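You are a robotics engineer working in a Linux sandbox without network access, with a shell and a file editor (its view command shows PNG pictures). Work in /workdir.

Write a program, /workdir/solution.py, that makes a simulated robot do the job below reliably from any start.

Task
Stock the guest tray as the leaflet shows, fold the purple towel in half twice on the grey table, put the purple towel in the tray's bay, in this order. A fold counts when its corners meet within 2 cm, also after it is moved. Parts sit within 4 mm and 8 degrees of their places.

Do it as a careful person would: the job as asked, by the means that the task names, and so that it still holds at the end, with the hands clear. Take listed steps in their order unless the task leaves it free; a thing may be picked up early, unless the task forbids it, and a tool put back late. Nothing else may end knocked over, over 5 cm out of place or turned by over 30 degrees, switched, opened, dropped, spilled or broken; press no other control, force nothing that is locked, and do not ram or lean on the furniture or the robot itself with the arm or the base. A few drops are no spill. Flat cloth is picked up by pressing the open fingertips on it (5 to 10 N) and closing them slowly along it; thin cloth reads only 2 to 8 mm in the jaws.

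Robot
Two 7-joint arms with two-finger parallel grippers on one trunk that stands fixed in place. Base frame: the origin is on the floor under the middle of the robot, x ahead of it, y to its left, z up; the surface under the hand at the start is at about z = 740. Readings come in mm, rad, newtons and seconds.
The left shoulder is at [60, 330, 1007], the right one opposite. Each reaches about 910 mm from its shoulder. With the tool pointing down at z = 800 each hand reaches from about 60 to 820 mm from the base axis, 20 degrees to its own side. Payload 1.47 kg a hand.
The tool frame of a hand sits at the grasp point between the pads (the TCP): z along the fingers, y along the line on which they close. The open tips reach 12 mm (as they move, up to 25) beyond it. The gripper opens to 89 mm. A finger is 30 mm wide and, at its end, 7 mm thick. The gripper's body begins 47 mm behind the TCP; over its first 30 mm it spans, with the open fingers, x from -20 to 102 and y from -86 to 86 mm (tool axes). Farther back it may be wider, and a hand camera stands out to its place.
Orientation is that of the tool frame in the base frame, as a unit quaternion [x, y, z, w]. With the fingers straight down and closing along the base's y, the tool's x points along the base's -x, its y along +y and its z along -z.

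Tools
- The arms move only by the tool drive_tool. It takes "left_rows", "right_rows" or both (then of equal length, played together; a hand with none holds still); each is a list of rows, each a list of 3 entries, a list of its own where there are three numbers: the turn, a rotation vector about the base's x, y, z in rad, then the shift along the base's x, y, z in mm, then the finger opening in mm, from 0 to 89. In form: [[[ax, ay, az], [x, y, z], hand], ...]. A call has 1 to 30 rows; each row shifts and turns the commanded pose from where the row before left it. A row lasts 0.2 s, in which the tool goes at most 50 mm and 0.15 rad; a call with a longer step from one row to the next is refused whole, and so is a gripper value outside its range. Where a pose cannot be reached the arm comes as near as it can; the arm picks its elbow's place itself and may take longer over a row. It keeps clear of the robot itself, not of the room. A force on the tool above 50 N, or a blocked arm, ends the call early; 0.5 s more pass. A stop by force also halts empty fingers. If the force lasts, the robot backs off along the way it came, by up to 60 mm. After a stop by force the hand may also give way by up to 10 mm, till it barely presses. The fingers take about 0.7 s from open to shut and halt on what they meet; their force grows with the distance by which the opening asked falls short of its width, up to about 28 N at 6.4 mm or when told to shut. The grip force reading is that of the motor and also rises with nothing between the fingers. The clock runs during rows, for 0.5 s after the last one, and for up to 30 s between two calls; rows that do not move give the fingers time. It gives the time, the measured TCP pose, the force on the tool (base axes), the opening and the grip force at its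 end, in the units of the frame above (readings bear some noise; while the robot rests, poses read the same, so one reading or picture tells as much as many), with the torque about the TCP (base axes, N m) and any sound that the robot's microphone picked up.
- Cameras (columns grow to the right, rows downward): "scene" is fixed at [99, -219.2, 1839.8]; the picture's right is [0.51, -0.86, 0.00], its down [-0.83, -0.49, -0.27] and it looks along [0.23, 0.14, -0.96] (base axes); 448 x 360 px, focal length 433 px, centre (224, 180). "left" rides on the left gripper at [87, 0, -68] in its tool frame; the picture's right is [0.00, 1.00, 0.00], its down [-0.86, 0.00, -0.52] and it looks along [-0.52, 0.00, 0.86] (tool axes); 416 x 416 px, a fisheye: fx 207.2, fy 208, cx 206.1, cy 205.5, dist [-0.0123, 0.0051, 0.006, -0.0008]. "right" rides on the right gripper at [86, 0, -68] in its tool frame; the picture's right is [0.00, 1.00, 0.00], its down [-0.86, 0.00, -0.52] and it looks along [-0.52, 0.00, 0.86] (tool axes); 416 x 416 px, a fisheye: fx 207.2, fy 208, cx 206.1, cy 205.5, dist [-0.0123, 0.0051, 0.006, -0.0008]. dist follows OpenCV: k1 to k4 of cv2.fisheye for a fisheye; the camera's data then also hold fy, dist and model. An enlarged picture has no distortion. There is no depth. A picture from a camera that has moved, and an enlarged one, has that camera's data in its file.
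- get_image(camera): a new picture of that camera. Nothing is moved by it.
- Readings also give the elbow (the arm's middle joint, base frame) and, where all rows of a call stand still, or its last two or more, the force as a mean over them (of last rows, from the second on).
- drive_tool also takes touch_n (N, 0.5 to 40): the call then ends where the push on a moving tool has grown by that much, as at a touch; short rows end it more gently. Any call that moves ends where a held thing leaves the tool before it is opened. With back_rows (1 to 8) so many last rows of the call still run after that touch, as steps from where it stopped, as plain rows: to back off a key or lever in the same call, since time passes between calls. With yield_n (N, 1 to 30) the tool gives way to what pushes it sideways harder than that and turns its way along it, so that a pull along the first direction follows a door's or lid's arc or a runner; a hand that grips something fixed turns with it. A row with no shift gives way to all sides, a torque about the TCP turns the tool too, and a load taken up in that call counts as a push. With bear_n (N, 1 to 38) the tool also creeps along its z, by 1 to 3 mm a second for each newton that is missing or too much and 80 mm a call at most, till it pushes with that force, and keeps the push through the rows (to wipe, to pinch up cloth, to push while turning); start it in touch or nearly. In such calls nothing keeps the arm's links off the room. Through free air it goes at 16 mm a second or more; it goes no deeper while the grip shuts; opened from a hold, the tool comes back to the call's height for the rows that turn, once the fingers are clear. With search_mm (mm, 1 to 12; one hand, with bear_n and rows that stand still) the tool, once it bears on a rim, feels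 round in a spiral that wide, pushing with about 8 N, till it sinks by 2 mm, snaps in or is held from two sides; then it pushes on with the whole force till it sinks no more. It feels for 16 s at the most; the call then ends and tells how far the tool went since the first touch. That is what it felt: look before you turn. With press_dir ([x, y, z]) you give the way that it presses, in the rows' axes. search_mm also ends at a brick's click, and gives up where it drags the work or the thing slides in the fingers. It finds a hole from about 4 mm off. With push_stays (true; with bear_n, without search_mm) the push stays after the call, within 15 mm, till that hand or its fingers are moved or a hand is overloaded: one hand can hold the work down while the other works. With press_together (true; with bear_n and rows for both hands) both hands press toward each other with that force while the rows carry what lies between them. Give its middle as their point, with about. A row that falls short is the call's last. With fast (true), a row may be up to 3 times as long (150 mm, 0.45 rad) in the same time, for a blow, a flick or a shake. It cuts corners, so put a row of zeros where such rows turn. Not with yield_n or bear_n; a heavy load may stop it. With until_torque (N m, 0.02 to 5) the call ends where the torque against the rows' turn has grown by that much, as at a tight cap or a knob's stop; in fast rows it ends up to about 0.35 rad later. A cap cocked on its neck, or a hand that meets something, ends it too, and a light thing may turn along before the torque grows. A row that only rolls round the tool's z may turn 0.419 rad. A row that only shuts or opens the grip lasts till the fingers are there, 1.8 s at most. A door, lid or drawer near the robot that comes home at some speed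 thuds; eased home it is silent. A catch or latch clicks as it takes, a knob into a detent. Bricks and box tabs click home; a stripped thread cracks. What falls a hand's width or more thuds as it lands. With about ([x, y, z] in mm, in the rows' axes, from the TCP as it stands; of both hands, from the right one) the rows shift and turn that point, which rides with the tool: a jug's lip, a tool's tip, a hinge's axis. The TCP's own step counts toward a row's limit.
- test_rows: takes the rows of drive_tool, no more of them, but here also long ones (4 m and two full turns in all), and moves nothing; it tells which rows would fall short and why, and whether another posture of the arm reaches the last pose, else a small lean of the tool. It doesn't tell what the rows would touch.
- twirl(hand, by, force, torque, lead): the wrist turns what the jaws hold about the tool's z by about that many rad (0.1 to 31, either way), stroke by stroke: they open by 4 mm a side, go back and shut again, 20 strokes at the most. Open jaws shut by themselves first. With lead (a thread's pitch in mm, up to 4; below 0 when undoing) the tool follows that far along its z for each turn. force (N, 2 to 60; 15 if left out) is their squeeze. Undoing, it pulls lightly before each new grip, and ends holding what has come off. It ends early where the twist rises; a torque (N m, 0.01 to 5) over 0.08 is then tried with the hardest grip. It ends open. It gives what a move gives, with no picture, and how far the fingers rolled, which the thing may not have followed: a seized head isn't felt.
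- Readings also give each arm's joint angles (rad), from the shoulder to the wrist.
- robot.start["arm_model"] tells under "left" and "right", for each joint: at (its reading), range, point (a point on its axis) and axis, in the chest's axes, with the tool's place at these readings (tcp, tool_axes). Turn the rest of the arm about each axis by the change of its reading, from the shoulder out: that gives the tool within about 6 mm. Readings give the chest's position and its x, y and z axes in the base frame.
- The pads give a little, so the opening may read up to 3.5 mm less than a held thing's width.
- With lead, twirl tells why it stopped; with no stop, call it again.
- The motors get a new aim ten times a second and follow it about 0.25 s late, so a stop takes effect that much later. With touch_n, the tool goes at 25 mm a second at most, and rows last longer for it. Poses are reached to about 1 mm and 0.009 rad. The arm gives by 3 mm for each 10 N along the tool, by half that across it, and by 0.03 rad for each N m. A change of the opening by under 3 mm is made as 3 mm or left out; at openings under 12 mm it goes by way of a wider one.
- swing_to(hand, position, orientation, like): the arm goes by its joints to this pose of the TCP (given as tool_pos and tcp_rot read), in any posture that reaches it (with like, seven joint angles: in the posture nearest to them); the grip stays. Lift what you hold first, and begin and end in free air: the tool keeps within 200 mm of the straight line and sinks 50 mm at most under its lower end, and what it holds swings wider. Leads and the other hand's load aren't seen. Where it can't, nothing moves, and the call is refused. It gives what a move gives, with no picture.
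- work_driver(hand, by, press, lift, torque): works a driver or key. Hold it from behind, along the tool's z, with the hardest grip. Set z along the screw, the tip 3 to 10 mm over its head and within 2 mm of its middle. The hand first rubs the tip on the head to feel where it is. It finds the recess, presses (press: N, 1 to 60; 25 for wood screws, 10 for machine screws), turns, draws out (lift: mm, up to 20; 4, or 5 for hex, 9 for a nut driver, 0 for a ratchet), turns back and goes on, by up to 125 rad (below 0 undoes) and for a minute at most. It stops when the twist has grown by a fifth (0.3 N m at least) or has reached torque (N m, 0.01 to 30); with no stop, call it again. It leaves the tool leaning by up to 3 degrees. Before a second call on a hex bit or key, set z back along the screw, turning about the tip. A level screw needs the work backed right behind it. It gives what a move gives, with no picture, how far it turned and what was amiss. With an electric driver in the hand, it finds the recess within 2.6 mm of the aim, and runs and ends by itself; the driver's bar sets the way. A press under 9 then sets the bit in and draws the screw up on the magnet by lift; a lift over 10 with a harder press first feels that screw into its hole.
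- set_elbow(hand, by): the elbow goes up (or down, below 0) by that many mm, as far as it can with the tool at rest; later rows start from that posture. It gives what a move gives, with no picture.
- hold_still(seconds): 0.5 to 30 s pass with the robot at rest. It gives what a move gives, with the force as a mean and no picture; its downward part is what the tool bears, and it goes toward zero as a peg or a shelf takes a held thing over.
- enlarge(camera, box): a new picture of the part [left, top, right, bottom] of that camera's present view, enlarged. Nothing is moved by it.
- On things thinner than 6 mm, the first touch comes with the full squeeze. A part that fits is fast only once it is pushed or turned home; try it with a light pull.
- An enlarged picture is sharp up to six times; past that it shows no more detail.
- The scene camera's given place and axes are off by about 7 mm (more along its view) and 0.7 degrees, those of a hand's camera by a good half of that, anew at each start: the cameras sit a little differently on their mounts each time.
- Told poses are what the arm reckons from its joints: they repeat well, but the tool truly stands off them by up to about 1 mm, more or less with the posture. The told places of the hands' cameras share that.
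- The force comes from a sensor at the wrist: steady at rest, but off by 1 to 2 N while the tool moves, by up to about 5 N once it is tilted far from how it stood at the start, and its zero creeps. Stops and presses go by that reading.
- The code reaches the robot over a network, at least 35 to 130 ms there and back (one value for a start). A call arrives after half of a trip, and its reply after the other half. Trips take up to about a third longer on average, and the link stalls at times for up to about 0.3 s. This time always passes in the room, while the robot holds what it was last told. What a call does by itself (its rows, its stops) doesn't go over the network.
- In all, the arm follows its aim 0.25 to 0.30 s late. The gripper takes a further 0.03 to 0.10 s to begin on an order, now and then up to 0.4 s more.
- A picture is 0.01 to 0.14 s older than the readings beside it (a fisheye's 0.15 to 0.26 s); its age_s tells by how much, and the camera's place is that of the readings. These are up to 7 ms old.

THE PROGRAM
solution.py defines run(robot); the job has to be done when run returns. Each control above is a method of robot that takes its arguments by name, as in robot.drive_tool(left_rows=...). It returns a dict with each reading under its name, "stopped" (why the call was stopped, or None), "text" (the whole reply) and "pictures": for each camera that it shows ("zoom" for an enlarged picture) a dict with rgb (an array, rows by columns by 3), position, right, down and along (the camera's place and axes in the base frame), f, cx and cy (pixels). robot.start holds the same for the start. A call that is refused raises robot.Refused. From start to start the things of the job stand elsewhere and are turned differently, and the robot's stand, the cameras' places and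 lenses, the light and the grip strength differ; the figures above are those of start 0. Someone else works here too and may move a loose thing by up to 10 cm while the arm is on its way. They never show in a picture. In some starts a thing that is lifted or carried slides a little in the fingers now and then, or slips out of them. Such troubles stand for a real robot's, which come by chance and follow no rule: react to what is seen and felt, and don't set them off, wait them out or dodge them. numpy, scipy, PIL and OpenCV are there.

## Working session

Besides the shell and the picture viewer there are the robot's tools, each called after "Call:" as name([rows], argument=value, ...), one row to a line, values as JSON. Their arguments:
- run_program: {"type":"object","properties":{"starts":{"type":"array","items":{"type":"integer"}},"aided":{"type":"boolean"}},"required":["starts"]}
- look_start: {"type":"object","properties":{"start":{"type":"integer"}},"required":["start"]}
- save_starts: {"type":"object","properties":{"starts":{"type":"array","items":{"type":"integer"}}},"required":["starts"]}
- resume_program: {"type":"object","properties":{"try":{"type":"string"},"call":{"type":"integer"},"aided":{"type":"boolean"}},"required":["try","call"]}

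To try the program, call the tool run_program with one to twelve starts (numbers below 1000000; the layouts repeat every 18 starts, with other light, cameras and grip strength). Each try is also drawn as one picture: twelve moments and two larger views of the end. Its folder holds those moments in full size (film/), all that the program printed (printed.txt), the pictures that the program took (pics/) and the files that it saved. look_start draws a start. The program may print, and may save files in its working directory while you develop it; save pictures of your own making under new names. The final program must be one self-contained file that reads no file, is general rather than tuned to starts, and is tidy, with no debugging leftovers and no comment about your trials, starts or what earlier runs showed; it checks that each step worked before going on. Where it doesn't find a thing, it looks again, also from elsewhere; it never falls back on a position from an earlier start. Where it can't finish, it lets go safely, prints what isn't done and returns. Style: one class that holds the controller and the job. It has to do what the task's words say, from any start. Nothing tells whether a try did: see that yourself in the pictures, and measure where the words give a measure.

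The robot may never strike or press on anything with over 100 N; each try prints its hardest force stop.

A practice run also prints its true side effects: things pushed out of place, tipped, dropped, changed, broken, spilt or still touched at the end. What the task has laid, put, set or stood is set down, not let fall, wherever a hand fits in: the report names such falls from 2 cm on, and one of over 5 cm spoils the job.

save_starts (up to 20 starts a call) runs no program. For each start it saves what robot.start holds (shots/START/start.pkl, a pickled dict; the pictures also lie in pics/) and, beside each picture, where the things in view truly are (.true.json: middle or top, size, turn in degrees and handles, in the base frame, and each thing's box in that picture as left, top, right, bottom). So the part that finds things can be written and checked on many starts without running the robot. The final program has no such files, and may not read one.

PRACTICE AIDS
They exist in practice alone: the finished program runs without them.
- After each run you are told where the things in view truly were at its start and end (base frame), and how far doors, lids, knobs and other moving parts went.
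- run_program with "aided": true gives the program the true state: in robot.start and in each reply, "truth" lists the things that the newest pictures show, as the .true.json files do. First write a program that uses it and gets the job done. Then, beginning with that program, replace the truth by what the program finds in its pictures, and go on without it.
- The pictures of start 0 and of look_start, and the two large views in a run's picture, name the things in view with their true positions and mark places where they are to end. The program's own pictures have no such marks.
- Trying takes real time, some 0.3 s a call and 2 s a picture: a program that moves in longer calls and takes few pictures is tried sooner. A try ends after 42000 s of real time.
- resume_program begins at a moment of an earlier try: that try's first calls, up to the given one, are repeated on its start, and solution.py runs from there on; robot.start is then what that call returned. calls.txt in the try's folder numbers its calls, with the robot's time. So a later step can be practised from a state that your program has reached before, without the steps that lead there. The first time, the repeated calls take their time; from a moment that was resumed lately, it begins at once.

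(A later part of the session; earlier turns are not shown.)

```bash
cd /workdir && ls -la src dev runs | head -100 && cat build.sh && wc -l src/*.py && cat src/a_geometry.py src/b_models.py
```

```text
dev:
total 232
drwxr-xr-x  2 agent agent 4096 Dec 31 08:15 .
drwxr-xr-x 11 agent agent 4096 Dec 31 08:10 ..
-rw-r--r--  1 agent agent  176 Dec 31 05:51 cal0.npy
-rw-r--r--  1 agent agent 3038 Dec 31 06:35 calR.pkl
-rw-r--r--  1 agent agent 5643 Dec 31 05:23 cl.py
-rw-r--r--  1 agent agent 5344 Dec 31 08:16 debug.py
-rw-r--r--  1 agent agent 2562 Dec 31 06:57 ds.py
-rw-r--r--  1 agent agent 1069 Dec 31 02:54 e1.py
-rw-r--r--  1 agent agent  616 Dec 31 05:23 e10.py
-rw-r--r--  1 agent agent 1884 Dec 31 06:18 e11.py
-rw-r--r--  1 agent agent 1002 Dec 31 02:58 e2.py
-rw-r--r--  1 agent agent  620 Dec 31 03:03 e3.py
-rw-r--r--  1 agent agent 3200 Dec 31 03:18 e4.py
-rw-r--r--  1 agent agent 4526 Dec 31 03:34 e5.py
-rw-r--r--  1 agent agent 5287 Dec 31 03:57 e6.py
-rw-r--r--  1 agent agent 1041 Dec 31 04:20 e7.py
-rw-r--r--  1 agent agent 1505 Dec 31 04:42 e8.py
-rw-r--r--  1 agent agent 1242 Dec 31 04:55 e9.py
-rw-r--r--  1 agent agent 1219 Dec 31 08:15 fk.py
-rw-r--r--  1 agent agent 1666 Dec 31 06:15 lay.py
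-rw-r--r--  1 agent agent 4186 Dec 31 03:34 lib0.py
-rw-r--r--  1 agent agent 1987 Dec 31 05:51 m2.py
-rw-r--r--  1 agent agent 1917 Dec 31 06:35 m3.py
-rw-r--r--  1 agent agent 1448 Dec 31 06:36 m4.py
-rw-r--r--  1 agent agent 2174 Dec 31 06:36 m5.py
-rw-r--r--  1 agent agent 1872 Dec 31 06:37 m6.py
-rw-r--r--  1 agent agent 1468 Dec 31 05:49 meas.py
-rw-r--r--  1 agent agent 1293 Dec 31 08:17 o1.txt
-rw-r--r--  1 agent agent 1298 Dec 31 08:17 o2.txt
-rw-r--r--  1 agent agent  955 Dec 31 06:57 t1.py
-rw-r--r--  1 agent agent 1183 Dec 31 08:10 t2.py
-rw-r--r--  1 agent agent  758 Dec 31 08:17 t3.py
-rw-r--r--  1 agent agent 1169 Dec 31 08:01 t4.py
-rw-r--r--  1 agent agent  953 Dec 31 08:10 t5.py
-rw-r--r--  1 agent agent 3002 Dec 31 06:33 tray0.pkl
-rw-r--r--  1 agent agent 1966 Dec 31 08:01 world0.pkl
-rw-r--r--  1 agent agent 1966 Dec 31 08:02 world1.pkl
-rw-r--r--  1 agent agent 1966 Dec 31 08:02 world10.pkl
-rw-r--r--  1 agent agent 1966 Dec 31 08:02 world11.pkl
-rw-r--r--  1 agent agent 1966 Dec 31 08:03 world12.pkl
-rw-r--r--  1 agent agent 1966 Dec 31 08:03 world13.pkl
-rw-r--r--  1 agent agent 1966 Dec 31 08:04 world14.pkl
-rw-r--r--  1 agent agent 1966 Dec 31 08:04 world15.pkl
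-rw-r--r--  1 agent agent 1966 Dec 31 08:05 world16.pkl
-rw-r--r--  1 agent agent 1966 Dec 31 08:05 world17.pkl
-rw-r--r--  1 agent agent 1966 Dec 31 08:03 world2.pkl
-rw-r--r--  1 agent agent 1966 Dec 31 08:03 world3.pkl
-rw-r--r--  1 agent agent 1966 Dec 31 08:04 world4.pkl
-rw-r--r--  1 agent agent 1966 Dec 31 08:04 world5.pkl
-rw-r--r--  1 agent agent 1966 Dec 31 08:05 world6.pkl
-rw-r--r--  1 agent agent 1966 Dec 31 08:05 world7.pkl
-rw-r--r--  1 agent agent 1966 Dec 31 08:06 world8.pkl
-rw-r--r--  1 agent agent 1966 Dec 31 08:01 world9.pkl

runs:
total 312
drwxr-xr-x 78 agent agent 4096 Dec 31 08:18 .
drwxr-xr-x 11 agent agent 4096 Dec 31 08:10 ..
drwxr-xr-x  4 agent agent 4096 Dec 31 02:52 002_start0
drwxr-xr-x  4 agent agent 4096 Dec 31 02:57 003_start0
drwxr-xr-x  4 agent agent 4096 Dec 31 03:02 004_start2
drwxr-xr-x  4 agent agent 4096 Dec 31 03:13 005_start17
drwxr-xr-x  4 agent agent 4096 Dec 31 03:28 007_start17
drwxr-xr-x  4 agent agent 4096 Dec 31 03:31 007_start35
drwxr-xr-x  4 agent agent 4096 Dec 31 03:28 007_start71
drwxr-xr-x  4 agent agent 4096 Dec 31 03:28 007_start89
drwxr-xr-x  4 agent agent 4096 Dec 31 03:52 008_start107
drwxr-xr-x  4 agent agent 4096 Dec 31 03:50 008_start125
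drwxr-xr-x  4 agent agent 4096 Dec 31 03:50 008_start17
drwxr-xr-x  4 agent agent 4096 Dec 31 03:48 008_start35
drwxr-xr-x  4 agent agent 4096 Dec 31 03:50 008_start71
drwxr-xr-x  4 agent agent 4096 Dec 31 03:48 008_start89
drwxr-xr-x  4 agent agent 4096 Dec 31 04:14 010_start107
drwxr-xr-x  4 agent agent 4096 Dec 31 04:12 010_start125
drwxr-xr-x  4 agent agent 4096 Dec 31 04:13 010_start143
drwxr-xr-x  4 agent agent 4096 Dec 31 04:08 010_start161
drwxr-xr-x  4 agent agent 4096 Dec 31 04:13 010_start17
drwxr-xr-x  4 agent agent 4096 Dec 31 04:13 010_start179
drwxr-xr-x  4 agent agent 4096 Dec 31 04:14 010_start197
drwxr-xr-x  4 agent agent 4096 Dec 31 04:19 010_start35
drwxr-xr-x  4 agent agent 4096 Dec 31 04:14 010_start53
drwxr-xr-x  4 agent agent 4096 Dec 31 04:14 010_start71
drwxr-xr-x  4 agent agent 4096 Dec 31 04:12 010_start89
drwxr-xr-x  4 agent agent 4096 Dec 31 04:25 011_start2
drwxr-xr-x  4 agent agent 4096 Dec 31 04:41 012_start17
drwxr-xr-x  4 agent agent 4096 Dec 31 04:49 013_start17
drwxr-xr-x  4 agent agent 4096 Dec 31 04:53 014_start17
drwxr-xr-x  4 agent agent 4096 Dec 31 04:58 015_start35
drwxr-xr-x  4 agent agent 4096 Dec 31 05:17 016_start107
drwxr-xr-x  4 agent agent 4096 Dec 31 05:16 016_start125
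drwxr-xr-x  4 agent agent 4096 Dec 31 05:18 016_start143
drwxr-xr-x  4 agent agent 4096 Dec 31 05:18 016_start161
drwxr-xr-x  4 agent agent 4096 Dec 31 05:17 016_start17
drwxr-xr-x  4 agent agent 4096 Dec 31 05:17 016_start179
drwxr-xr-x  4 agent agent 4096 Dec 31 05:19 016_start197
drwxr-xr-x  4 agent agent 4096 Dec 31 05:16 016_start35
drwxr-xr-x  4 agent agent 4096 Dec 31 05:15 016_start53
drwxr-xr-x  4 agent agent 4096 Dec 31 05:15 016_start71
#!/bin/bash
# build.sh [extra files]: joins the sources (and dev extras) into solution.py
cd /workdir; cat src/[a-f]_*.py "$@" > solution.py; python3 -m py_compile solution.py && wc -l solution.py
  140 src/a_geometry.py
   63 src/b_models.py
  196 src/c_vision.py
  242 src/d_find.py
  214 src/d_plan.py
  377 src/f_job.py
 1232 total
"""Stock the guest tray, fold the purple towel twice and lay it in the tray's bay.

Lengths are in mm and angles in rad. A pose is a 4x4 matrix. Everything is found with the hand
cameras, by fitting the outlines of simple solid models to the edges in their pictures.
"""
from functools import lru_cache
from itertools import permutations, product
from types import SimpleNamespace

import cv2
import numpy as np
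from scipy import fft, ndimage
from scipy.spatial.transform import Rotation

TABLE = 740.0
UP = np.array([0.0, 0.0, 1.0])
HANDS = ("left", "right")


# ---------------------------------------------------------------------------------------- geometry

def unit(vector):
    vector = np.asarray(vector, float)
    return vector / (np.linalg.norm(vector, axis=-1, keepdims=True) + 1e-12)


def wrap(angle):
    return (angle + np.pi) % (2 * np.pi) - np.pi


def heading(vector):
    return np.arctan2(vector[1], vector[0])


def turn(vector):
    return Rotation.from_rotvec(vector).as_matrix()


def turn_between(first, second):
    """The rotation vector, in base axes, that takes one pose's orientation to another's."""
    return Rotation.from_matrix(second[:3, :3] @ first[:3, :3].T).as_rotvec()


def arc_between(first, second):
    """The shortest rotation vector that takes one direction to another."""
    axis = np.cross(first, second)
    return unit(axis) * np.arctan2(np.linalg.norm(axis), first @ second)


def frame(position=(0, 0, 0), rotation=np.eye(3)):
    pose = np.eye(4)
    pose[:3, :3], pose[:3, 3] = rotation, position
    return pose


def shifted(pose, shift):
    return frame(pose[:3, 3] + shift, pose[:3, :3])


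def inverse(pose):
    return frame(-pose[:3, 3] @ pose[:3, :3], pose[:3, :3].T)


def outward(pose, points):
    """Points given in a pose's frame, as seen from outside it."""
    return np.asarray(points) @ pose[:3, :3].T + pose[:3, 3]


def inward(pose, points):
    return (np.asarray(points) - pose[:3, 3]) @ pose[:3, :3]


def block(x, y, z, radius=0):
    """An upright box with rounded corners, from its spans: middle, half sizes and radius."""
    spans = np.array([x, y, z], float)
    return np.r_[spans.mean(1), np.ptp(spans, axis=1) / 2, radius]


def box_corners(half):
    return np.array(list(product((-1, 1), repeat=3))) * half


def distance(blocks, points):
    """Signed distance from points to the nearest of some blocks."""
    out = np.abs(points[..., None, :] - blocks[:, :3]) - blocks[:, 3:6]
    radius = blocks[:, 6]
    x, y, z = out[..., 0] + radius, out[..., 1] + radius, out[..., 2]
    side = np.hypot(np.maximum(x, 0), np.maximum(y, 0)) + np.minimum(np.maximum(x, y), 0) - radius
    return (np.hypot(np.maximum(side, 0), np.maximum(z, 0)) + np.minimum(np.maximum(side, z), 0)).min(-1)


def rim(length, width, z, radius=0, x=0, y=0):
    """The corners of a level rectangle with rounded corners."""
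    angles = np.linspace(0, np.pi / 2, 7 if radius else 1)
    points = []
    for quarter, (sx, sy) in enumerate(((1, 1), (-1, 1), (-1, -1), (1, -1))):
        for angle in angles + quarter * np.pi / 2:
            points.append([x + sx * (length / 2 - radius) + radius * np.cos(angle),
                           y + sy * (width / 2 - radius) + radius * np.sin(angle), z])
    return np.array(points)


def circle(radius, z, x=0, y=0):
    return rim(2 * radius, 2 * radius, z, radius, x, y)


def along(corners, spacing):
    """Evenly spaced points on a closed polygon, and its direction at each."""
    steps = np.roll(corners, -1, 0) - corners
    lengths = np.linalg.norm(steps, axis=1)
    ends = np.cumsum(lengths)
    places = np.arange(spacing / 2, ends[-1], spacing)
    side = np.searchsorted(ends, places)
    directions = unit(steps[side])
    return corners[side] + directions * (places - ends[side] + lengths[side])[:, None], directions


def surface_points(blocks, spacing):
    points = []
    for solid in blocks:
        for z in np.linspace(-solid[5], solid[5], int(2 * solid[5] / spacing) + 2):
            points.append(along(rim(*2 * solid[3:5], solid[2] + z, solid[6], *solid[:2]), spacing / 2)[0])
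    return np.concatenate(points)


def fingertip(opening):
    """How far the fingertips reach beyond the TCP."""
    return float(np.interp(opening, [0, 15, 28, 44, 56, 70, 89], [24.6, 25.2, 25.1, 23.7, 22, 18.8, 12.5]))


def gripper_blocks(opening):
    """The gripper, its camera and the wrist, in the tool frame."""
    tip, gap = fingertip(opening), opening / 2
    blocks = [block((-20, 37), (-52, 52), (-150, -47), 15), block((30, 102), (-26, 26), (-112, -47)),
              block((-53, -30), (-25, 25), (-115, -75)), block((-52, 52), (-52, 52), (-290, -140), 50)]
    for side in (-1, 1):
        for wide, thick, near, far in ((15, 8, 0, 10), (15, 12, 10, 30), (16, 20, 30, 40), (19, 30, 40, 52),
                                       (19, 41, 52, 85)):
            blocks.append(block((-wide, wide), (side * gap, side * (gap + thick)), (tip - far, tip - near)))
    return np.array(blocks)


# ------------------------------------------------------------------------------------------ models

def make_shape(blocks, hulls=(), lines=(), spacing=3.0, halo=1.5, **more):
    """Blocks give the bulk, hulls the silhouette and lines the edges that show from above."""
    blocks = np.array(blocks)
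    return SimpleNamespace(blocks=blocks, hulls=[np.concatenate(hull) for hull in hulls], lines=list(lines),
                           half=(np.abs(blocks[:, :3]) + blocks[:, 3:6]).max(0), spacing=spacing, halo=halo, **more)


def make_thing(name, pose):
    return SimpleNamespace(name=name, shape=SHAPES[name], pose=pose, support=0.0, seen=0, rating=0.0)


BOTTLES = ("yellow", "pink", "green")
FLAT = ("dish", "rack", "soap")
ROUND = (*BOTTLES, "mug")
PARTS = (*FLAT, *ROUND)
GROUNDS = ("board", "towel", "tray")
SURE = 0.3
RINGS = ((87.5, 101.9), (123.1, 61.8), (51.9, 61.8))
SEATS = {"dish": (87.5, -85.7, 28), "rack": (87.5, -85.7, 26.5), "soap": (87.5, -85.7, 44), "mug": (87.5, -5.4, 48)}
SLATS = (-30, -10, 10, 30)
# Hue, its tolerance (both in degrees) and the least saturation, in Lab colours with the table as grey.
COLOURS = {"yellow": (89, 10, 0.45), "pink": (16, 22, 0.2), "green": (136, 20, 0.25), "mug": (-90, 22, 0.1),
           "soap": (69, 8, 0.39), "board": (70, 12, 0.18), "towel": (-48, 16, 0.22), "cream": (70, 60, 0.032)}
SHAPES = {
    "fingers": make_shape(
        [block((0, 1), (0, 1), (-99, -98))], spacing=1.5,
        hulls=[[rim(28.8, 6.5, 11.7, 0, -1.1, 49.05 * side), rim(28.8, 9, -12, 0, -1.1, 50.3 * side)] for side in (-1, 1)]),
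    "tray": make_shape(
        [block((-145, 145), (-125, 125), (0, 7)), block((30, 145), (-125, 125), (0, 24.5)),
         block((-145, -139), (-125, 125), (0, 24.5)), block((-145, 30), (119, 125), (0, 24.5)),
         block((-145, 30), (-125, -119), (0, 24.5))], halo=-1,
        lines=[circle(radius, 25.25, *ring) for ring in RINGS for radius in (20.7, 15.5)]
        + [circle(26.7, 24.6, 87.5, -5.4), rim(90.5, 60.3, 25, 0, 87.5, -85.7), rim(115, 173, 25, 0, 87.5, 38.3)]),
    "board": make_shape([block((-150, 150), (-85, 85), (0, 9))], lines=[rim(300, 170, 9)], spacing=6.0, halo=-1),
    "leaflet": make_shape([block((0.5 * z - 3, 200), (-250, 250), (z, z + 30)) for z in range(0, 270, 30)]),
    "walls": make_shape([block((-900, 900), span, (0, 900)) for span in ((15, 500), (-1950, -1470))]),
    "towel": make_shape([block((-173, 173), (-123, 123), (0, 4))], halo=-9),
    "dish": make_shape(
        [block((-42.5, 42.5), (-28, 28), (-9, -6), 8)]
        + [block((-37, 37), (25.4 * side, 28 * side), (-9, 9)) for side in (-1, 1)]
        + [block((39.9 * side, 42.5 * side), (-23, 23), (-9, 9)) for side in (-1, 1)],
        hulls=[[rim(85, 56, 8.6, 8), rim(84, 55, -8, 8)]], lines=[rim(85, 56, 8.6, 8), rim(79.8, 50.8, 9, 6)]),
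    "rack": make_shape(
        [block((x - 5, x + 5), (-22, 22), (0, 4.5)) for x in SLATS]
        + [block((-35, 35), (y - 3, y + 3), (-4.5, 0)) for y in (-15, 15)],
        lines=[rim(9.6, 43.8, 4.5, x=x) for x in SLATS]),
    "soap": make_shape(
        [block((-31, 31), (-20, 20), (-7, 7), 8), block((-25, 25), (-14, 14), (-13, 13), 3)],
        hulls=[[rim(45 + 17 * np.cos(a), 23 + 17 * np.cos(a), side * (5 + 8 * np.sin(a)), 0.1 + 8.5 * np.cos(a))
                for a in np.linspace(0, np.pi / 2, 5) for side in (-1, 1)]]),
    "mug": make_shape(
        [block((-28.3, 28.3), (-28.3, 28.3), (20, 41), 28.3), block((-25, 25), (-25, 25), (-41, 20), 25)],
        hulls=[[circle(28.6, 41), circle(25, -41)]], lines=[circle(28.6, 41), circle(25.5, 41)]),
    **dict.fromkeys(BOTTLES, make_shape(
        [block((-14, 14), (-14, 14), (-41, 22), 14), block((-10, 10), (-10, 10), (22, 41), 10)],
        hulls=[[circle(13, -41), circle(14, -38), circle(14, 21), circle(10.4, 26)],
               [circle(10.3, 27), circle(10.3, 40.6)]],
        lines=[circle(10.3, 40.6)], spacing=2.0)),
}
```

```bash
cd /workdir && cat src/d_plan.py src/f_job.py
```

```text
# ---------------------------------------------------------------------------------------- planning

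SHOULDERS = {"left": np.array([60.0, 330, 1007]), "right": np.array([60.0, -330, 1007])}
# Where the tools wait and where they look over the table from, and which way their cameras stand out.
PARKING = {"left": (300, 480, 60), "right": (340, -540, 0)}
SURVEY = {"left": ((400, 330, -90), (363, 400, 0), (363, 230, 0), (363, 60, 0), (400, 140, 90), (400, 350, 90)),
          "right": ((440, -150, 90), (430, -340, 90), (400, -400, 0), (430, -480, -90), (430, -300, -90),
                    (450, -100, -90))}
PARTS_ZONE = ((410, 240), (230, 400))
TRAY_ZONE = ((430, -400), (260, 340))
TABLE_ZONE = ((430, -20), (260, 660))
# How far below its top a flat part is gripped.
GRIP_DEPTH = {"dish": 10, "rack": 5.5, "soap": 16}
# The height above the table that the fingertips keep over the rim round a flat part's seat.
TIP_FLOOR = {"dish": 26, "rack": 38.5, "soap": 38.5}
# The height above which nothing stands but the leaflet.
CLEAR = TABLE + 108


def pointing_down(position, camera_heading, lean=(0, 0, 0)):
    return frame(position, turn(lean) @ turn(UP * camera_heading) @ np.diag([1.0, -1, -1]))


def bearing(hand, position):
    return heading(position - SHOULDERS[hand])


def posture(hand, pose):
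    """A tool's lean, and its swivel, which is 0 when the camera points away from the shoulder."""
    lean = arc_between(-UP, pose[:3, 2])
    return lean, wrap(heading(turn(-lean) @ pose[:3, 0]) - bearing(hand, pose[:3, 3]))


def glide(hand, start, end, count):
    """Poses on a straight line, turning the way round that the wrist allows."""
    (lean, swivel), (last_lean, last_swivel) = posture(hand, start), posture(hand, end)
    poses = []
    for share in np.linspace(0, 1, count + 1)[1:]:
        position = start[:3, 3] + share * (end - start)[:3, 3]
        poses.append(pointing_down(position, bearing(hand, position) + swivel + share * (last_swivel - swivel),
                                   lean + share * (last_lean - lean)))
    return poses


def backed(pose, by):
    return pose @ frame(UP * -by)


def strain(hand, pose):
    """How awkward a tool pose is for an arm; infinite if it is plainly out of reach."""
    lean, swivel = posture(hand, pose)
    wrist = backed(pose, 250)[:3, 3] - SHOULDERS[hand]
    reach = np.hypot(*wrist[:2])
    if abs(swivel) > 2.75 or reach > 690 or np.linalg.norm(lean) > 1.3:
        return np.inf
    leaning_in = max(0, pose[:2, 2] @ wrist[:2] / reach)
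    return ((swivel / 2.4) ** 4 + np.linalg.norm(lean) + 3 * lean @ lean + (max(0, reach - 620) / 50) ** 2
            + leaning_in * max(0, 450 - reach) / 25)


@lru_cache(None)
def gripper_points(opening):
    blocks = gripper_blocks(opening)
    return np.concatenate([surface_points(blocks[:4], 36), surface_points(blocks[4:], 16)])


def forearm_points(pose):
    """How far to either side the forearm may bulge out above a tool."""
    return backed(pose, 250)[:3, 3] + [[0, 125, 50], [0, -125, 50]]


def gaps(points, things):
    """The distance from each point to the nearest thing, as far as it is under 50 mm."""
    nearest = np.full(len(points), 50.0)
    for thing in things:
        local = inward(thing.pose, points)
        near = (np.abs(local) < thing.shape.half + 50).all(1)
        nearest[near] = np.minimum(nearest[near], distance(thing.shape.blocks, local[near]))
    return nearest


def crowding(pose, opening, things):
    """How little room the gripper has at a pose; infinite if it would touch something."""
    local = gripper_points(round(opening))
    points, allowance = outward(pose, local), 5 * (local[:, 2] < -20)
    if gaps(forearm_points(pose), things).min() < 0:
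        return np.inf
    floor = np.minimum(points[:, 2] - TABLE, gaps(points, [thing for thing in things if thing.name in GROUNDS]))
    side = (gaps(points, [thing for thing in things if thing.name not in GROUNDS]) - allowance / 2).min()
    if (floor - allowance).min() < 1 or side < 1.5:
        return np.inf
    return 4 * max(0, 1 - side / 14) ** 2


def grip(point, closing, down, pitch, width, depth):
    """A tool pose, pitched about its closing line, whose fingers shut on a width and reach past a point."""
    approach = turn(closing * pitch) @ down
    reach = (depth - 15 * abs(np.sin(pitch))) / np.cos(pitch)
    rotation = np.c_[np.cross(closing, approach), closing, approach]
    return frame(point + approach * (reach - fingertip(width)), rotation)


def grips(thing):
    """Ways to take a part as it lies: the tool's pose, the width met and how poor the hold is."""
    pose, half, found = thing.pose, thing.shape.half, []
    if thing.name in FLAT:
        for axis, way, aside, pitch, share in product((1, 0), (1, -1), (0, 9, -9), (0, 0.2, -0.2), (1, 0.7)):
            point, width = outward(pose, UP * half[2]) + aside * pose[:3, 1 - axis], 2 * half[axis]
            if width < 76:
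                take = grip(point, way * pose[:3, axis], -pose[:3, 2], pitch, width, share * GRIP_DEPTH[thing.name])
                found.append((take, width, 0.08 * abs(aside) + 8 * abs(pitch) + 8 * (1 - share)))
    elif pose[2, 2] > 0.7:
        point, width = outward(pose, UP * (26 if thing.name == "mug" else 14)), 2 * half[0]
        for yaw, pitch in product(np.radians(np.arange(0, 360, 15)), (0, 0.4, -0.4)):
            closing = unit(np.cross(pose[:3, 2], turn(UP * yaw)[0]))
            found.append((grip(point, closing, -pose[:3, 2], pitch, width, 11 + 12 * abs(pitch)), width, 0))
    else:
        point, width = outward(pose, UP * 8), 2 * half[0]
        for pitch, way in product((-0.35, 0, 0.35, 0.6, 0.8, 1.0), (1, -1)):
            closing = way * unit(np.cross(UP, pose[:3, 2]))
            found.append((grip(point, closing, -UP, way * pitch, width, min(half[0] - 3.5, 20)), width, 0))
    return found


def turns_of(name, pose, alike=True):
    """A pose turned about its upright; if alike, only as the part's symmetry makes it look the same."""
    step = 180 if alike and name in FLAT else 15
    return [pose @ frame(rotation=turn(UP * yaw)) for yaw in np.radians(np.arange(0, 360, step))]


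def nearest_turn(name, goal, pose):
    """Of the poses that a part's symmetry makes the same as a goal, the one nearest to a pose."""
    if name in FLAT:
        return min(turns_of(name, goal), key=lambda each: np.linalg.norm(turn_between(pose, each)))
    return frame(goal[:3, 3], turn(arc_between(pose[:3, 2], goal[:3, 2])) @ pose[:3, :3])


def misfit(name, pose, goal):
    """How far a part is from a goal, sideways, in height and in angle, its symmetry set aside."""
    error = (pose - goal)[:3, 3]
    angle = np.linalg.norm(turn_between(pose, nearest_turn(name, goal, pose)))
    return np.array([np.hypot(*error[:2]), abs(error[2]), angle])


def free_spots(name, things):
    """A few standing poses for a part on clear ground that both hands reach, the best first."""
    half = SHAPES[name].half
    under = circle(np.hypot(*half[:2]) + 4, TABLE + 15)
    standing = [thing for thing in things if thing.name not in ("board", "towel")]
    rated, spots = [], []
    for x, y in product(range(330, 511, 15), range(-150, 261, 15)):
        heights = ground_height(under + [x, y, 0], things) - TABLE
        room = gaps(under + [x, y, 0], standing).min()
        reach = max(np.hypot(x - shoulder[0], y - shoulder[1]) for shoulder in SHOULDERS.values())
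        if np.ptp(heights) < (5 if name in FLAT else 1) and heights.max() < 10 and room > 10 and reach < 660:
            cost = (np.ptp(heights) / 2 + (heights.max() == 4) * (1 if name in FLAT else 3) + (50 - room) / 10
                    + np.hypot(x - 390, y - 60) / 120)
            rated.append((cost, (x, y, TABLE + heights.max() + half[2])))
    for _, place in sorted(rated):
        if len(spots) < 4 and all(np.linalg.norm(spot[:3, 3] - place) > 50 for spot in spots):
            spots.append(frame(place))
    return spots


def placings(plan, place, others, direct):
    """Ways to set down in its seat, or at a free spot, what a hand holds as planned, the best first.

    A round part that is held too squarely from the side to be stood up is laid down again.
    """
    options, goals, extra = [], turns_of(plan.name, place, direct), 0 if direct else 4
    if direct and plan.name in FLAT:
        others = [other for other in others if other.name not in FLAT]
    if not direct and plan.name in ROUND and plan.hold[2, 2] > -0.3:
        lying = levelled(plan.name, frame(place[:3, 3], pointing_down(UP, 0)[:3, :3] @ plan.hold[:3, :3]), others)
        goals, extra = [frame(lying[:3, 3], goal[:3, :3] @ lying[:3, :3]) for goal in goals], 14
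    for goal in sorted(goals, key=lambda goal: strain(plan.hand, goal @ inverse(plan.hold)))[:16]:
        put = goal @ inverse(plan.hold)
        cost = strain(plan.hand, put) + 0.15 * abs(posture(plan.hand, put)[1] - posture(plan.hand, plan.take)[1])
        if np.isfinite(cost):
            cost += crowding(shifted(put, UP * 3), plan.width + 8, others)
        if np.isfinite(cost):
            cost += plan.cost + extra
            options.append(SimpleNamespace(**{**vars(plan), "cost": cost, "goal": goal, "put": put, "direct": direct}))
    return sorted(options, key=lambda option: option.cost)


def takings(hand, thing, others):
    """Ways for a hand to take a part, the best first."""
    options, grounds = [], [other for other in others if other.name in GROUNDS]
    for take, width, cost in grips(thing):
        cost += strain(hand, take)
        if np.isfinite(cost):
            cost, slack = min((cost + crowding(take, width + slack, others) + (16 - slack) / 6, slack)
                              for slack in (16, 10))
        if np.isfinite(cost) and np.isfinite(crowding(shifted(take, UP), width, grounds)):
            options.append(SimpleNamespace(name=thing.name, hand=hand, cost=cost, take=take, width=width,
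                                           opening=width + slack, hold=inverse(take) @ thing.pose))
    return sorted(options, key=lambda option: option.cost)


def raised(pose, plan=None):
    """A tool pose, lifted if need be until the gripper and what it holds pass over everything."""
    points = gripper_points(50)
    if plan:
        points = np.r_[points, outward(plan.hold, box_corners(SHAPES[plan.name].half))]
    return shifted(pose, UP * max(0, CLEAR - outward(pose, points)[:, 2].min()))


def route(hand, start, end, plan=None):
    """Poses that lead up, across and down from one pose to another."""
    across = glide(hand, raised(start, plan), raised(end, plan), 5)
    return [raised(pose, plan) for pose in (start, *across)] + [end]


# --------------------------------------------------------------------------------------------- job

class GuestTrayJob:
    """Controls the robot and does the job. A step that goes wrong raises RuntimeError."""

    def __init__(self, robot):
        self.robot = robot
        self.reading = dict(robot.start)
        self.openings = dict.fromkeys(HANDS, 89.0)
        self.cameras = {hand: SimpleNamespace(correction=np.eye(4), grey=None, lens=None) for hand in HANDS}
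        self.things = {}
        self.seats = {}
        self.seated = set()
        self.load = None
        self.troubles = (RuntimeError, robot.Refused)

    def work(self):
        steps = [("look over the table", self.prepare), ("stock the tray", self.stock_tray),
                 ("fold the towel", self.fold_towel), ("put the towel in the bay", self.stow_towel)]
        try:
            while steps:
                steps[0][1]()
                steps.pop(0)
        except self.troubles as trouble:
            print(f"Not done: {', '.join(name for name, _ in steps)} ({trouble}).")
        for hand in HANDS:
            try:
                self.let_go(hand)
                self.park(hand)
            except self.troubles as trouble:
                print(f"The {hand} hand is not parked ({trouble}).")

    # ------------------------------------------------------------------------------------- moving

    def pose(self, hand):
        return frame(self.reading[hand + "_tool_pos"], Rotation.from_quat(self.reading[hand + "_tcp_rot"]).as_matrix())

    def width(self, hand):
        return self.reading[hand + "_gripper_width"]

    def is_at(self, hand, pose, slack=4):
        now = self.pose(hand)
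        return np.linalg.norm((now - pose)[:3, 3]) < slack and np.linalg.norm(turn_between(now, pose)) < slack / 80

    def rows(self, paths, opening=None, step=45, swing=0.14):
        """Rows that lead the tools together through their lists of poses."""
        rows, last = {hand: [] for hand in paths}, {hand: self.pose(hand) for hand in paths}
        for index, poses in enumerate(zip(*paths.values())):
            moves = [(turn_between(last[hand], pose), (pose - last[hand])[:3, 3]) for hand, pose in zip(paths, poses)]
            count = 1 + int((np.linalg.norm(moves, axis=2) / [swing, step]).max())
            for hand, pose, move in zip(paths, poses, moves):
                grip = self.openings[hand] if opening is None else opening[index] if np.ndim(opening) else opening
                rows[hand] += [[*(np.array(move) / count).tolist(), float(grip)]] * count
                last[hand] = pose
        return rows

    def drive(self, paths, opening=None, step=45, **options):
        """Play paths; tells whether a touch that was asked for ended them."""
        rows = self.rows(paths, opening, step)
        for first in range(0, len(next(iter(rows.values()))), 30):
            chunks = {hand: each[first:first + 30] for hand, each in rows.items()}
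            self.reading = self.robot.drive_tool(**{hand + "_rows": each for hand, each in chunks.items()}, **options)
            self.openings.update({hand: each[-1][2] for hand, each in chunks.items()})
            if self.reading["stopped"]:
                if "touch_n" in options and "as much as was asked" in self.reading["stopped"]:
                    return True
                raise RuntimeError(self.reading["stopped"])
        return False

    def set_grip(self, hand, opening):
        self.drive({hand: [self.pose(hand)] * 2}, opening)

    def swing(self, hand, pose):
        """Go to a pose in free air by the joints, into the arm's handiest posture."""
        side, swivel = 1 if hand == "left" else -1, posture(hand, pose)[1]
        like = np.array([-side * bearing(hand, pose[:3, 3]) - 0.4, -0.4, 0.35, 2.3, 0.15, 1.2, side * swivel])
        self.reading = self.robot.swing_to(hand=hand, position=pose[:3, 3].tolist(), like=like.tolist(),
                                           orientation=Rotation.from_matrix(pose[:3, :3]).as_quat().tolist())
        if self.reading["stopped"]:
            raise RuntimeError(self.reading["stopped"])

    def travel(self, hand, end, opening=None):
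        """Go to a pose, passing over everything unless it is close by."""
        start, load = self.pose(hand), self.load if self.load and self.load.hand == hand else None
        path = [end] if self.is_at(hand, end, 25) else route(hand, start, end, load)
        self.drive({hand: path[:-1] + [shifted(end, UP * 6), end, end]}, opening)
        if not self.is_at(hand, end):
            self.drive({hand: [raised(self.pose(hand), load)]})
            self.swing(hand, shifted(raised(end, load), UP * 50))
            self.drive({hand: [end, end]})
        if not self.is_at(hand, end):
            raise RuntimeError(f"the {hand} arm falls short")

    def station(self, x, y, angle, z):
        """A pose above the table, with room left between the arm and the wall."""
        limit = self.things["walls"].pose[1, 3] - 130 if "walls" in self.things else 300
        return pointing_down((x, min(y, limit), z), np.radians(angle))

    def park(self, hand):
        pose = self.station(*PARKING[hand], 1040)
        if not self.is_at(hand, pose, 30):
            self.travel(hand, pose, 89)

    def use(self, hand):
        """Get the other hand out of this one's way."""
        self.park(HANDS[hand == "left"])

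    def let_go(self, hand):
        """Set down what a hand still holds, open it and lift it clear."""
        if self.openings[hand] < self.width(hand) - 2:
            pose = self.pose(hand)
            self.drive({hand: [shifted(pose, UP * min(0, TABLE + 27 - pose[2, 3]))]}, step=3, touch_n=3)
            self.set_grip(hand, min(89, self.width(hand) + 12))
        self.load = None if self.load and self.load.hand == hand else self.load
        self.drive({hand: [raised(self.pose(hand))]}, step=25)

    def can_do(self, plan, poses):
        """Whether the arm reaches some poses in turn and keeps off the leaflet, the walls and the other hand."""
        path, last = [], self.pose(plan.hand)
        for pose in poses:
            path, last = path + route(plan.hand, last, pose, plan), pose
        points = np.concatenate([np.r_[outward(pose, gripper_points(50)), forearm_points(pose)] for pose in path])
        rows = self.rows({plan.hand: path}, step=999, swing=9)[plan.hand]
        other = self.pose(HANDS[plan.hand == "left"])
        return (gaps(points, [self.things["leaflet"], self.things["walls"]]).min() > 0
                and np.linalg.norm((points - other[:3, 3])[:, :2], axis=1).min() > 70
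                and "every row is in reach" in self.robot.test_rows(**{plan.hand + "_rows": rows})["text"])

    # ------------------------------------------------------------------------------------ looking

    def look(self, hand, thing=None, margin=15):
        """A wide view from a hand, or one enlarged round a thing."""
        camera, tool = self.cameras[hand], self.pose(hand)
        if thing is None:
            reply = self.robot.get_image(camera=hand)
        else:
            pixels = project(SimpleNamespace(**{**vars(camera.lens), "tool": tool}),
                             outward(thing.pose, box_corners(thing.shape.half + [margin, margin, 0])))
            half = np.clip(np.ptp(pixels, axis=0).max() / 2, 36, 150)
            middle = np.clip((pixels.min(0) + pixels.max(0)) / 2, half, len(camera.lens.room) - half)
            reply = self.robot.enlarge(camera=hand, box=[int(edge) for edge in (*(middle - half), *(middle + half))])
        view = make_view(next(iter(reply["pictures"].values())), camera, tool, self.width(hand))
        camera.lens = camera.lens or view
        return view

    def others(self, name):
        return [thing for thing in self.things.values() if thing.name != name]

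    def note(self, thing):
        """Take note of where a thing is; what sits in the tray goes with it."""
        if thing.name == "tray" and self.seated:
            move = thing.pose @ inverse(self.things["tray"].pose)
            for name in self.seated:
                self.things[name].pose = move @ self.things[name].pose
        self.things[thing.name] = thing

    def survey(self):
        """Wide views of the whole table, by hand."""
        views = {hand: [] for hand in HANDS}
        for stations in zip(*SURVEY.values()):
            ends = [self.station(*station, 935) for station in stations]
            self.drive({hand: glide(hand, self.pose(hand), end, 3) + [end] for hand, end in zip(HANDS, ends)}, 89)
            for hand in HANDS:
                views[hand].append(self.look(hand))
        return views

    def look_around(self, hand, place):
        """Wide views of a place from three sides."""
        offset = place[:2] - SHOULDERS[hand][:2]
        x, y = SHOULDERS[hand][:2] + unit(offset) * np.clip(np.linalg.norm(offset), 300, 600)
        views = []
        for swivel in np.array([80, 0, -80]) * (1 if posture(hand, self.pose(hand))[1] > 0 else -1):
            pose = self.station(min(x, 500), y, np.degrees(heading(offset)) + swivel, 950)
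            self.travel(hand, pose, None if self.load else 89)
            views.append(self.look(hand))
        return views

    def search(self, name, hand):
        """Find a thing again: round where it was, and failing that all over the table."""
        place, others = self.things[name].pose[:3, 3], self.others(name)
        skip = [] if name == "tray" else [self.things["tray"]]
        self.use(hand)
        views = self.look_around(hand, place)
        thing = find(name, views, (place[:2], 170), others, skip)
        if not thing and not self.load:
            views = sum(self.survey().values(), [])
            thing = find(name, views, TABLE_ZONE, others, skip) or find(name, views, TABLE_ZONE, others)
        if not thing:
            raise RuntimeError(f"the {name} is not to be seen")
        self.note(thing)

    def prepare(self):
        """Bring the arms into a handy posture, true the cameras and find everything."""
        self.swing("right", pointing_down((400, -380, 1000), 0))
        self.swing("left", pointing_down((400, 290, 1000), -np.pi / 2))
        self.note(find_walls([self.look("left")]))
        views = self.survey()
        for hand in HANDS:
            calibrate_on_fingers(views[hand])
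        everywhere = views["left"] + views["right"]
        self.note(find_walls(views["left"]))
        for name in ("tray", *ROUND, "soap", "dish", "rack", "board"):
            hand, zone = ("right", TRAY_ZONE) if name == "tray" else ("left", PARTS_ZONE)
            others = self.others(name)
            skip = [thing for thing in others if thing.name == "tray"]
            thing = find(name, views[hand], zone, others, skip) or find(name, everywhere, TABLE_ZONE, others, skip)
            self.things[name] = thing or make_thing(name, frame([*zone[0], TABLE]))
            if not thing:
                self.search(name, hand)
        for hand, names in (("right", ["tray"]), ("left", [*ROUND, "soap", "rack"])):
            fit([self.things[name] for name in names], views[hand], list(self.things.values()), (2, 1.5, 1),
                LEVEL_DOUBT if hand == "right" else FREE_DOUBT, camera=self.cameras[hand])
        self.note(find_leaflet(everywhere, self.things["tray"]))
        self.seats = find_seats(self.things["tray"], views["right"])
        towel = find_towel(everywhere, 6)
        if towel:
            self.note(towel)
        for name in PARTS:
            thing = refit_resting(name, self.things[name].pose, views["left"], self.others(name))
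            if thing.rating > SURE:
                self.note(thing)

    # ----------------------------------------------------------------------------------- stocking

    def stock_tray(self):
        for name in PARTS:
            self.stock(name)

    def stock(self, name):
        """Bring a part into its seat, by way of a free spot where the right hand can't do it at once."""
        last = "it does not sit right"
        for _ in range(9):
            plan = self.plan(name, True) or self.plan(self.nearest_loose(name), False)
            if not plan:
                raise RuntimeError(f"no way to take the {name}")
            try:
                if self.pick(plan):
                    if not (plan.direct and self.put(True)):
                        self.put(False)
                    self.check(plan.hand, plan.name)
            except self.troubles as trouble:
                last = trouble
                self.let_go(plan.hand)
                self.search(plan.name, plan.hand)
            if name in self.seated:
                return
        raise RuntimeError(f"the {name} is not in its place: {last}")

    def seat(self, name):
        return self.things["tray"].pose @ self.seats[name]

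    def nearest_loose(self, name):
        return min((other for other in PARTS if other != name and other not in self.seated), default=name,
                   key=lambda other: np.linalg.norm((self.things[other].pose - self.things[name].pose)[:2, 3]))

    def plan(self, name, to_seat):
        """The best way to take a part and to set it down in its seat or at a free spot, or None."""
        others = self.others(name)
        takes = [take for hand in HANDS for take in takings(hand, self.things[name], others)[:10]]
        plans = [plan for take in takes if to_seat and take.hand == "right"
                 for plan in placings(take, self.seat(name), others, True)[:2]]
        for spot in free_spots(name, others) or [None]:
            if spot is not None:
                plans += [plan for take in takes for plan in placings(take, spot, others, False)[:1]]
            for plan in sorted(plans, key=lambda plan: plan.cost)[:20]:
                self.use(plan.hand)
                if self.can_do(plan, [plan.take, plan.put]):
                    return plan
            plans = []
        return None

    def pick(self, plan):
        """Take a part after a close look; tells whether it still lay as the plan supposed."""
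        hand, name = plan.hand, plan.name
        self.travel(hand, shifted(backed(plan.take, 20), UP * 40), plan.opening)
        before = self.things[name]
        thing = refit_resting(name, before.pose, [self.look(hand, before)], self.others(name))
        if thing.rating < SURE:
            raise RuntimeError(f"the {name} is gone")
        self.note(thing)
        take = nearest_turn(name, thing.pose, before.pose) @ inverse(plan.hold)
        if (misfit(name, thing.pose, before.pose) > (6, 6, 0.14)).any():
            return False
        self.drive({hand: [shifted(backed(take, 20), UP * 20)]})
        if self.drive({hand: [backed(take, 20), take]}, step=4, touch_n=5) and not self.is_at(hand, take):
            raise RuntimeError(f"the fingers met something at the {name}")
        self.set_grip(hand, plan.width - 10)
        if abs(self.width(hand) - plan.width + 1) > 4:
            raise RuntimeError(f"the {name} is not between the fingers")
        self.load, self.seated = plan, self.seated - {name}
        self.drive({hand: [shifted(self.pose(hand), UP * 25)]}, step=12)
        return True

    def measure_load(self, with_tray):
        """See how the held part sits in the fingers and, from the same place, where the tray is."""
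        load, tool = self.load, self.pose(self.load.hand)
        guess = make_thing(load.name, tool @ load.hold)
        views = [self.look(load.hand, guess, 25)]
        thing = refit(load.name, guess.pose, views, self.others(load.name), (10, 7, 5, 3, 2, 1.2, 1),
                      doubt=(6, 0.6, 6, 0.02, 0.25, 0.02), axes=tool[:3, :3])
        if thing.rating < SURE:
            raise RuntimeError(f"the {load.name} does not show in the hand")
        self.note(thing)
        load.hold = inverse(tool) @ thing.pose
        if with_tray:
            self.measure_tray(load.hand, views)

    def measure_tray(self, hand, views):
        tray = refit("tray", self.things["tray"].pose, views + [self.look(hand)], self.others("tray"))
        if tray.rating > SURE:
            self.note(tray)
        else:
            self.search("tray", hand)

    def put(self, direct):
        """Lower the held part into its seat, or else at a free spot; tells whether it went down."""
        load, name, hand = self.load, self.load.name, self.load.hand
        entry = 18 if direct and name in ("rack", *ROUND) else 6
        for _ in range(6):
            load.take, others = self.pose(hand), self.others(name)
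            plan = next((plan for place in ([self.seat(name)] if direct else free_spots(name, others))
                         for plan in placings(load, place, others, direct)[:6] if self.can_do(plan, [plan.put])), None)
            if not plan:
                break
            self.travel(hand, shifted(plan.put, UP * (entry + 14)))
            self.measure_load(direct)
            goal = nearest_turn(name, self.seat(name) if direct else plan.goal, self.things[name].pose)
            sideways, _, angle = misfit(name, self.things[name].pose, goal)
            if sideways < 5 and angle < 0.12 and self.lower(goal, entry, direct):
                return True
        if not direct:
            raise RuntimeError(f"no room to set the {name} down")
        return False

    def lower(self, goal, entry, direct):
        """Line the held part up over a goal, lower it until it touches and let go if it is down."""
        load, hand = self.load, self.load.hand
        put = goal @ inverse(load.hold)
        tips = outward(put, gripper_points(round(load.width)))[:, 2].min()
        drop = max(0, TABLE + TIP_FLOOR.get(load.name, 0) * direct - tips)
        above = shifted(put, UP * (entry + 5))
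        for _ in range(3):
            if not self.is_at(hand, above, 0.6):
                self.drive({hand: [above, above]}, step=10)
        self.drive({hand: [shifted(put, UP * (drop or -2 - 4 * (not direct)))]}, step=1.5, touch_n=3.5)
        if self.pose(hand)[2, 3] - put[2, 3] > drop + (3 if direct else 7):
            self.drive({hand: [above]}, step=10)
            return False
        self.set_grip(hand, load.width + 8)
        self.load, self.things[load.name].pose = None, goal
        self.drive({hand: [backed(self.pose(hand), 20), shifted(backed(self.pose(hand), 20), UP * 40)]}, step=15)
        return True

    def check(self, hand, name):
        """Look at a part that was set down, and whether it sits in its seat."""
        self.set_grip(hand, 89)
        views = [self.look(hand, self.things[name], 25)]
        thing = refit(name, self.things[name].pose, views, self.others(name))
        if thing.rating < SURE:
            raise RuntimeError(f"the {name} is not where it was set down")
        self.note(thing)
        if (misfit(name, thing.pose, self.seat(name)) < (3, 3.5, 0.11)).all():
            self.seated.add(name)

    # -------------------------------------------------------------------------------------- towel

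    def fold_towel(self):
        pass

    def stow_towel(self):
        pass


def run(robot):
    GuestTrayJob(robot).work()
```

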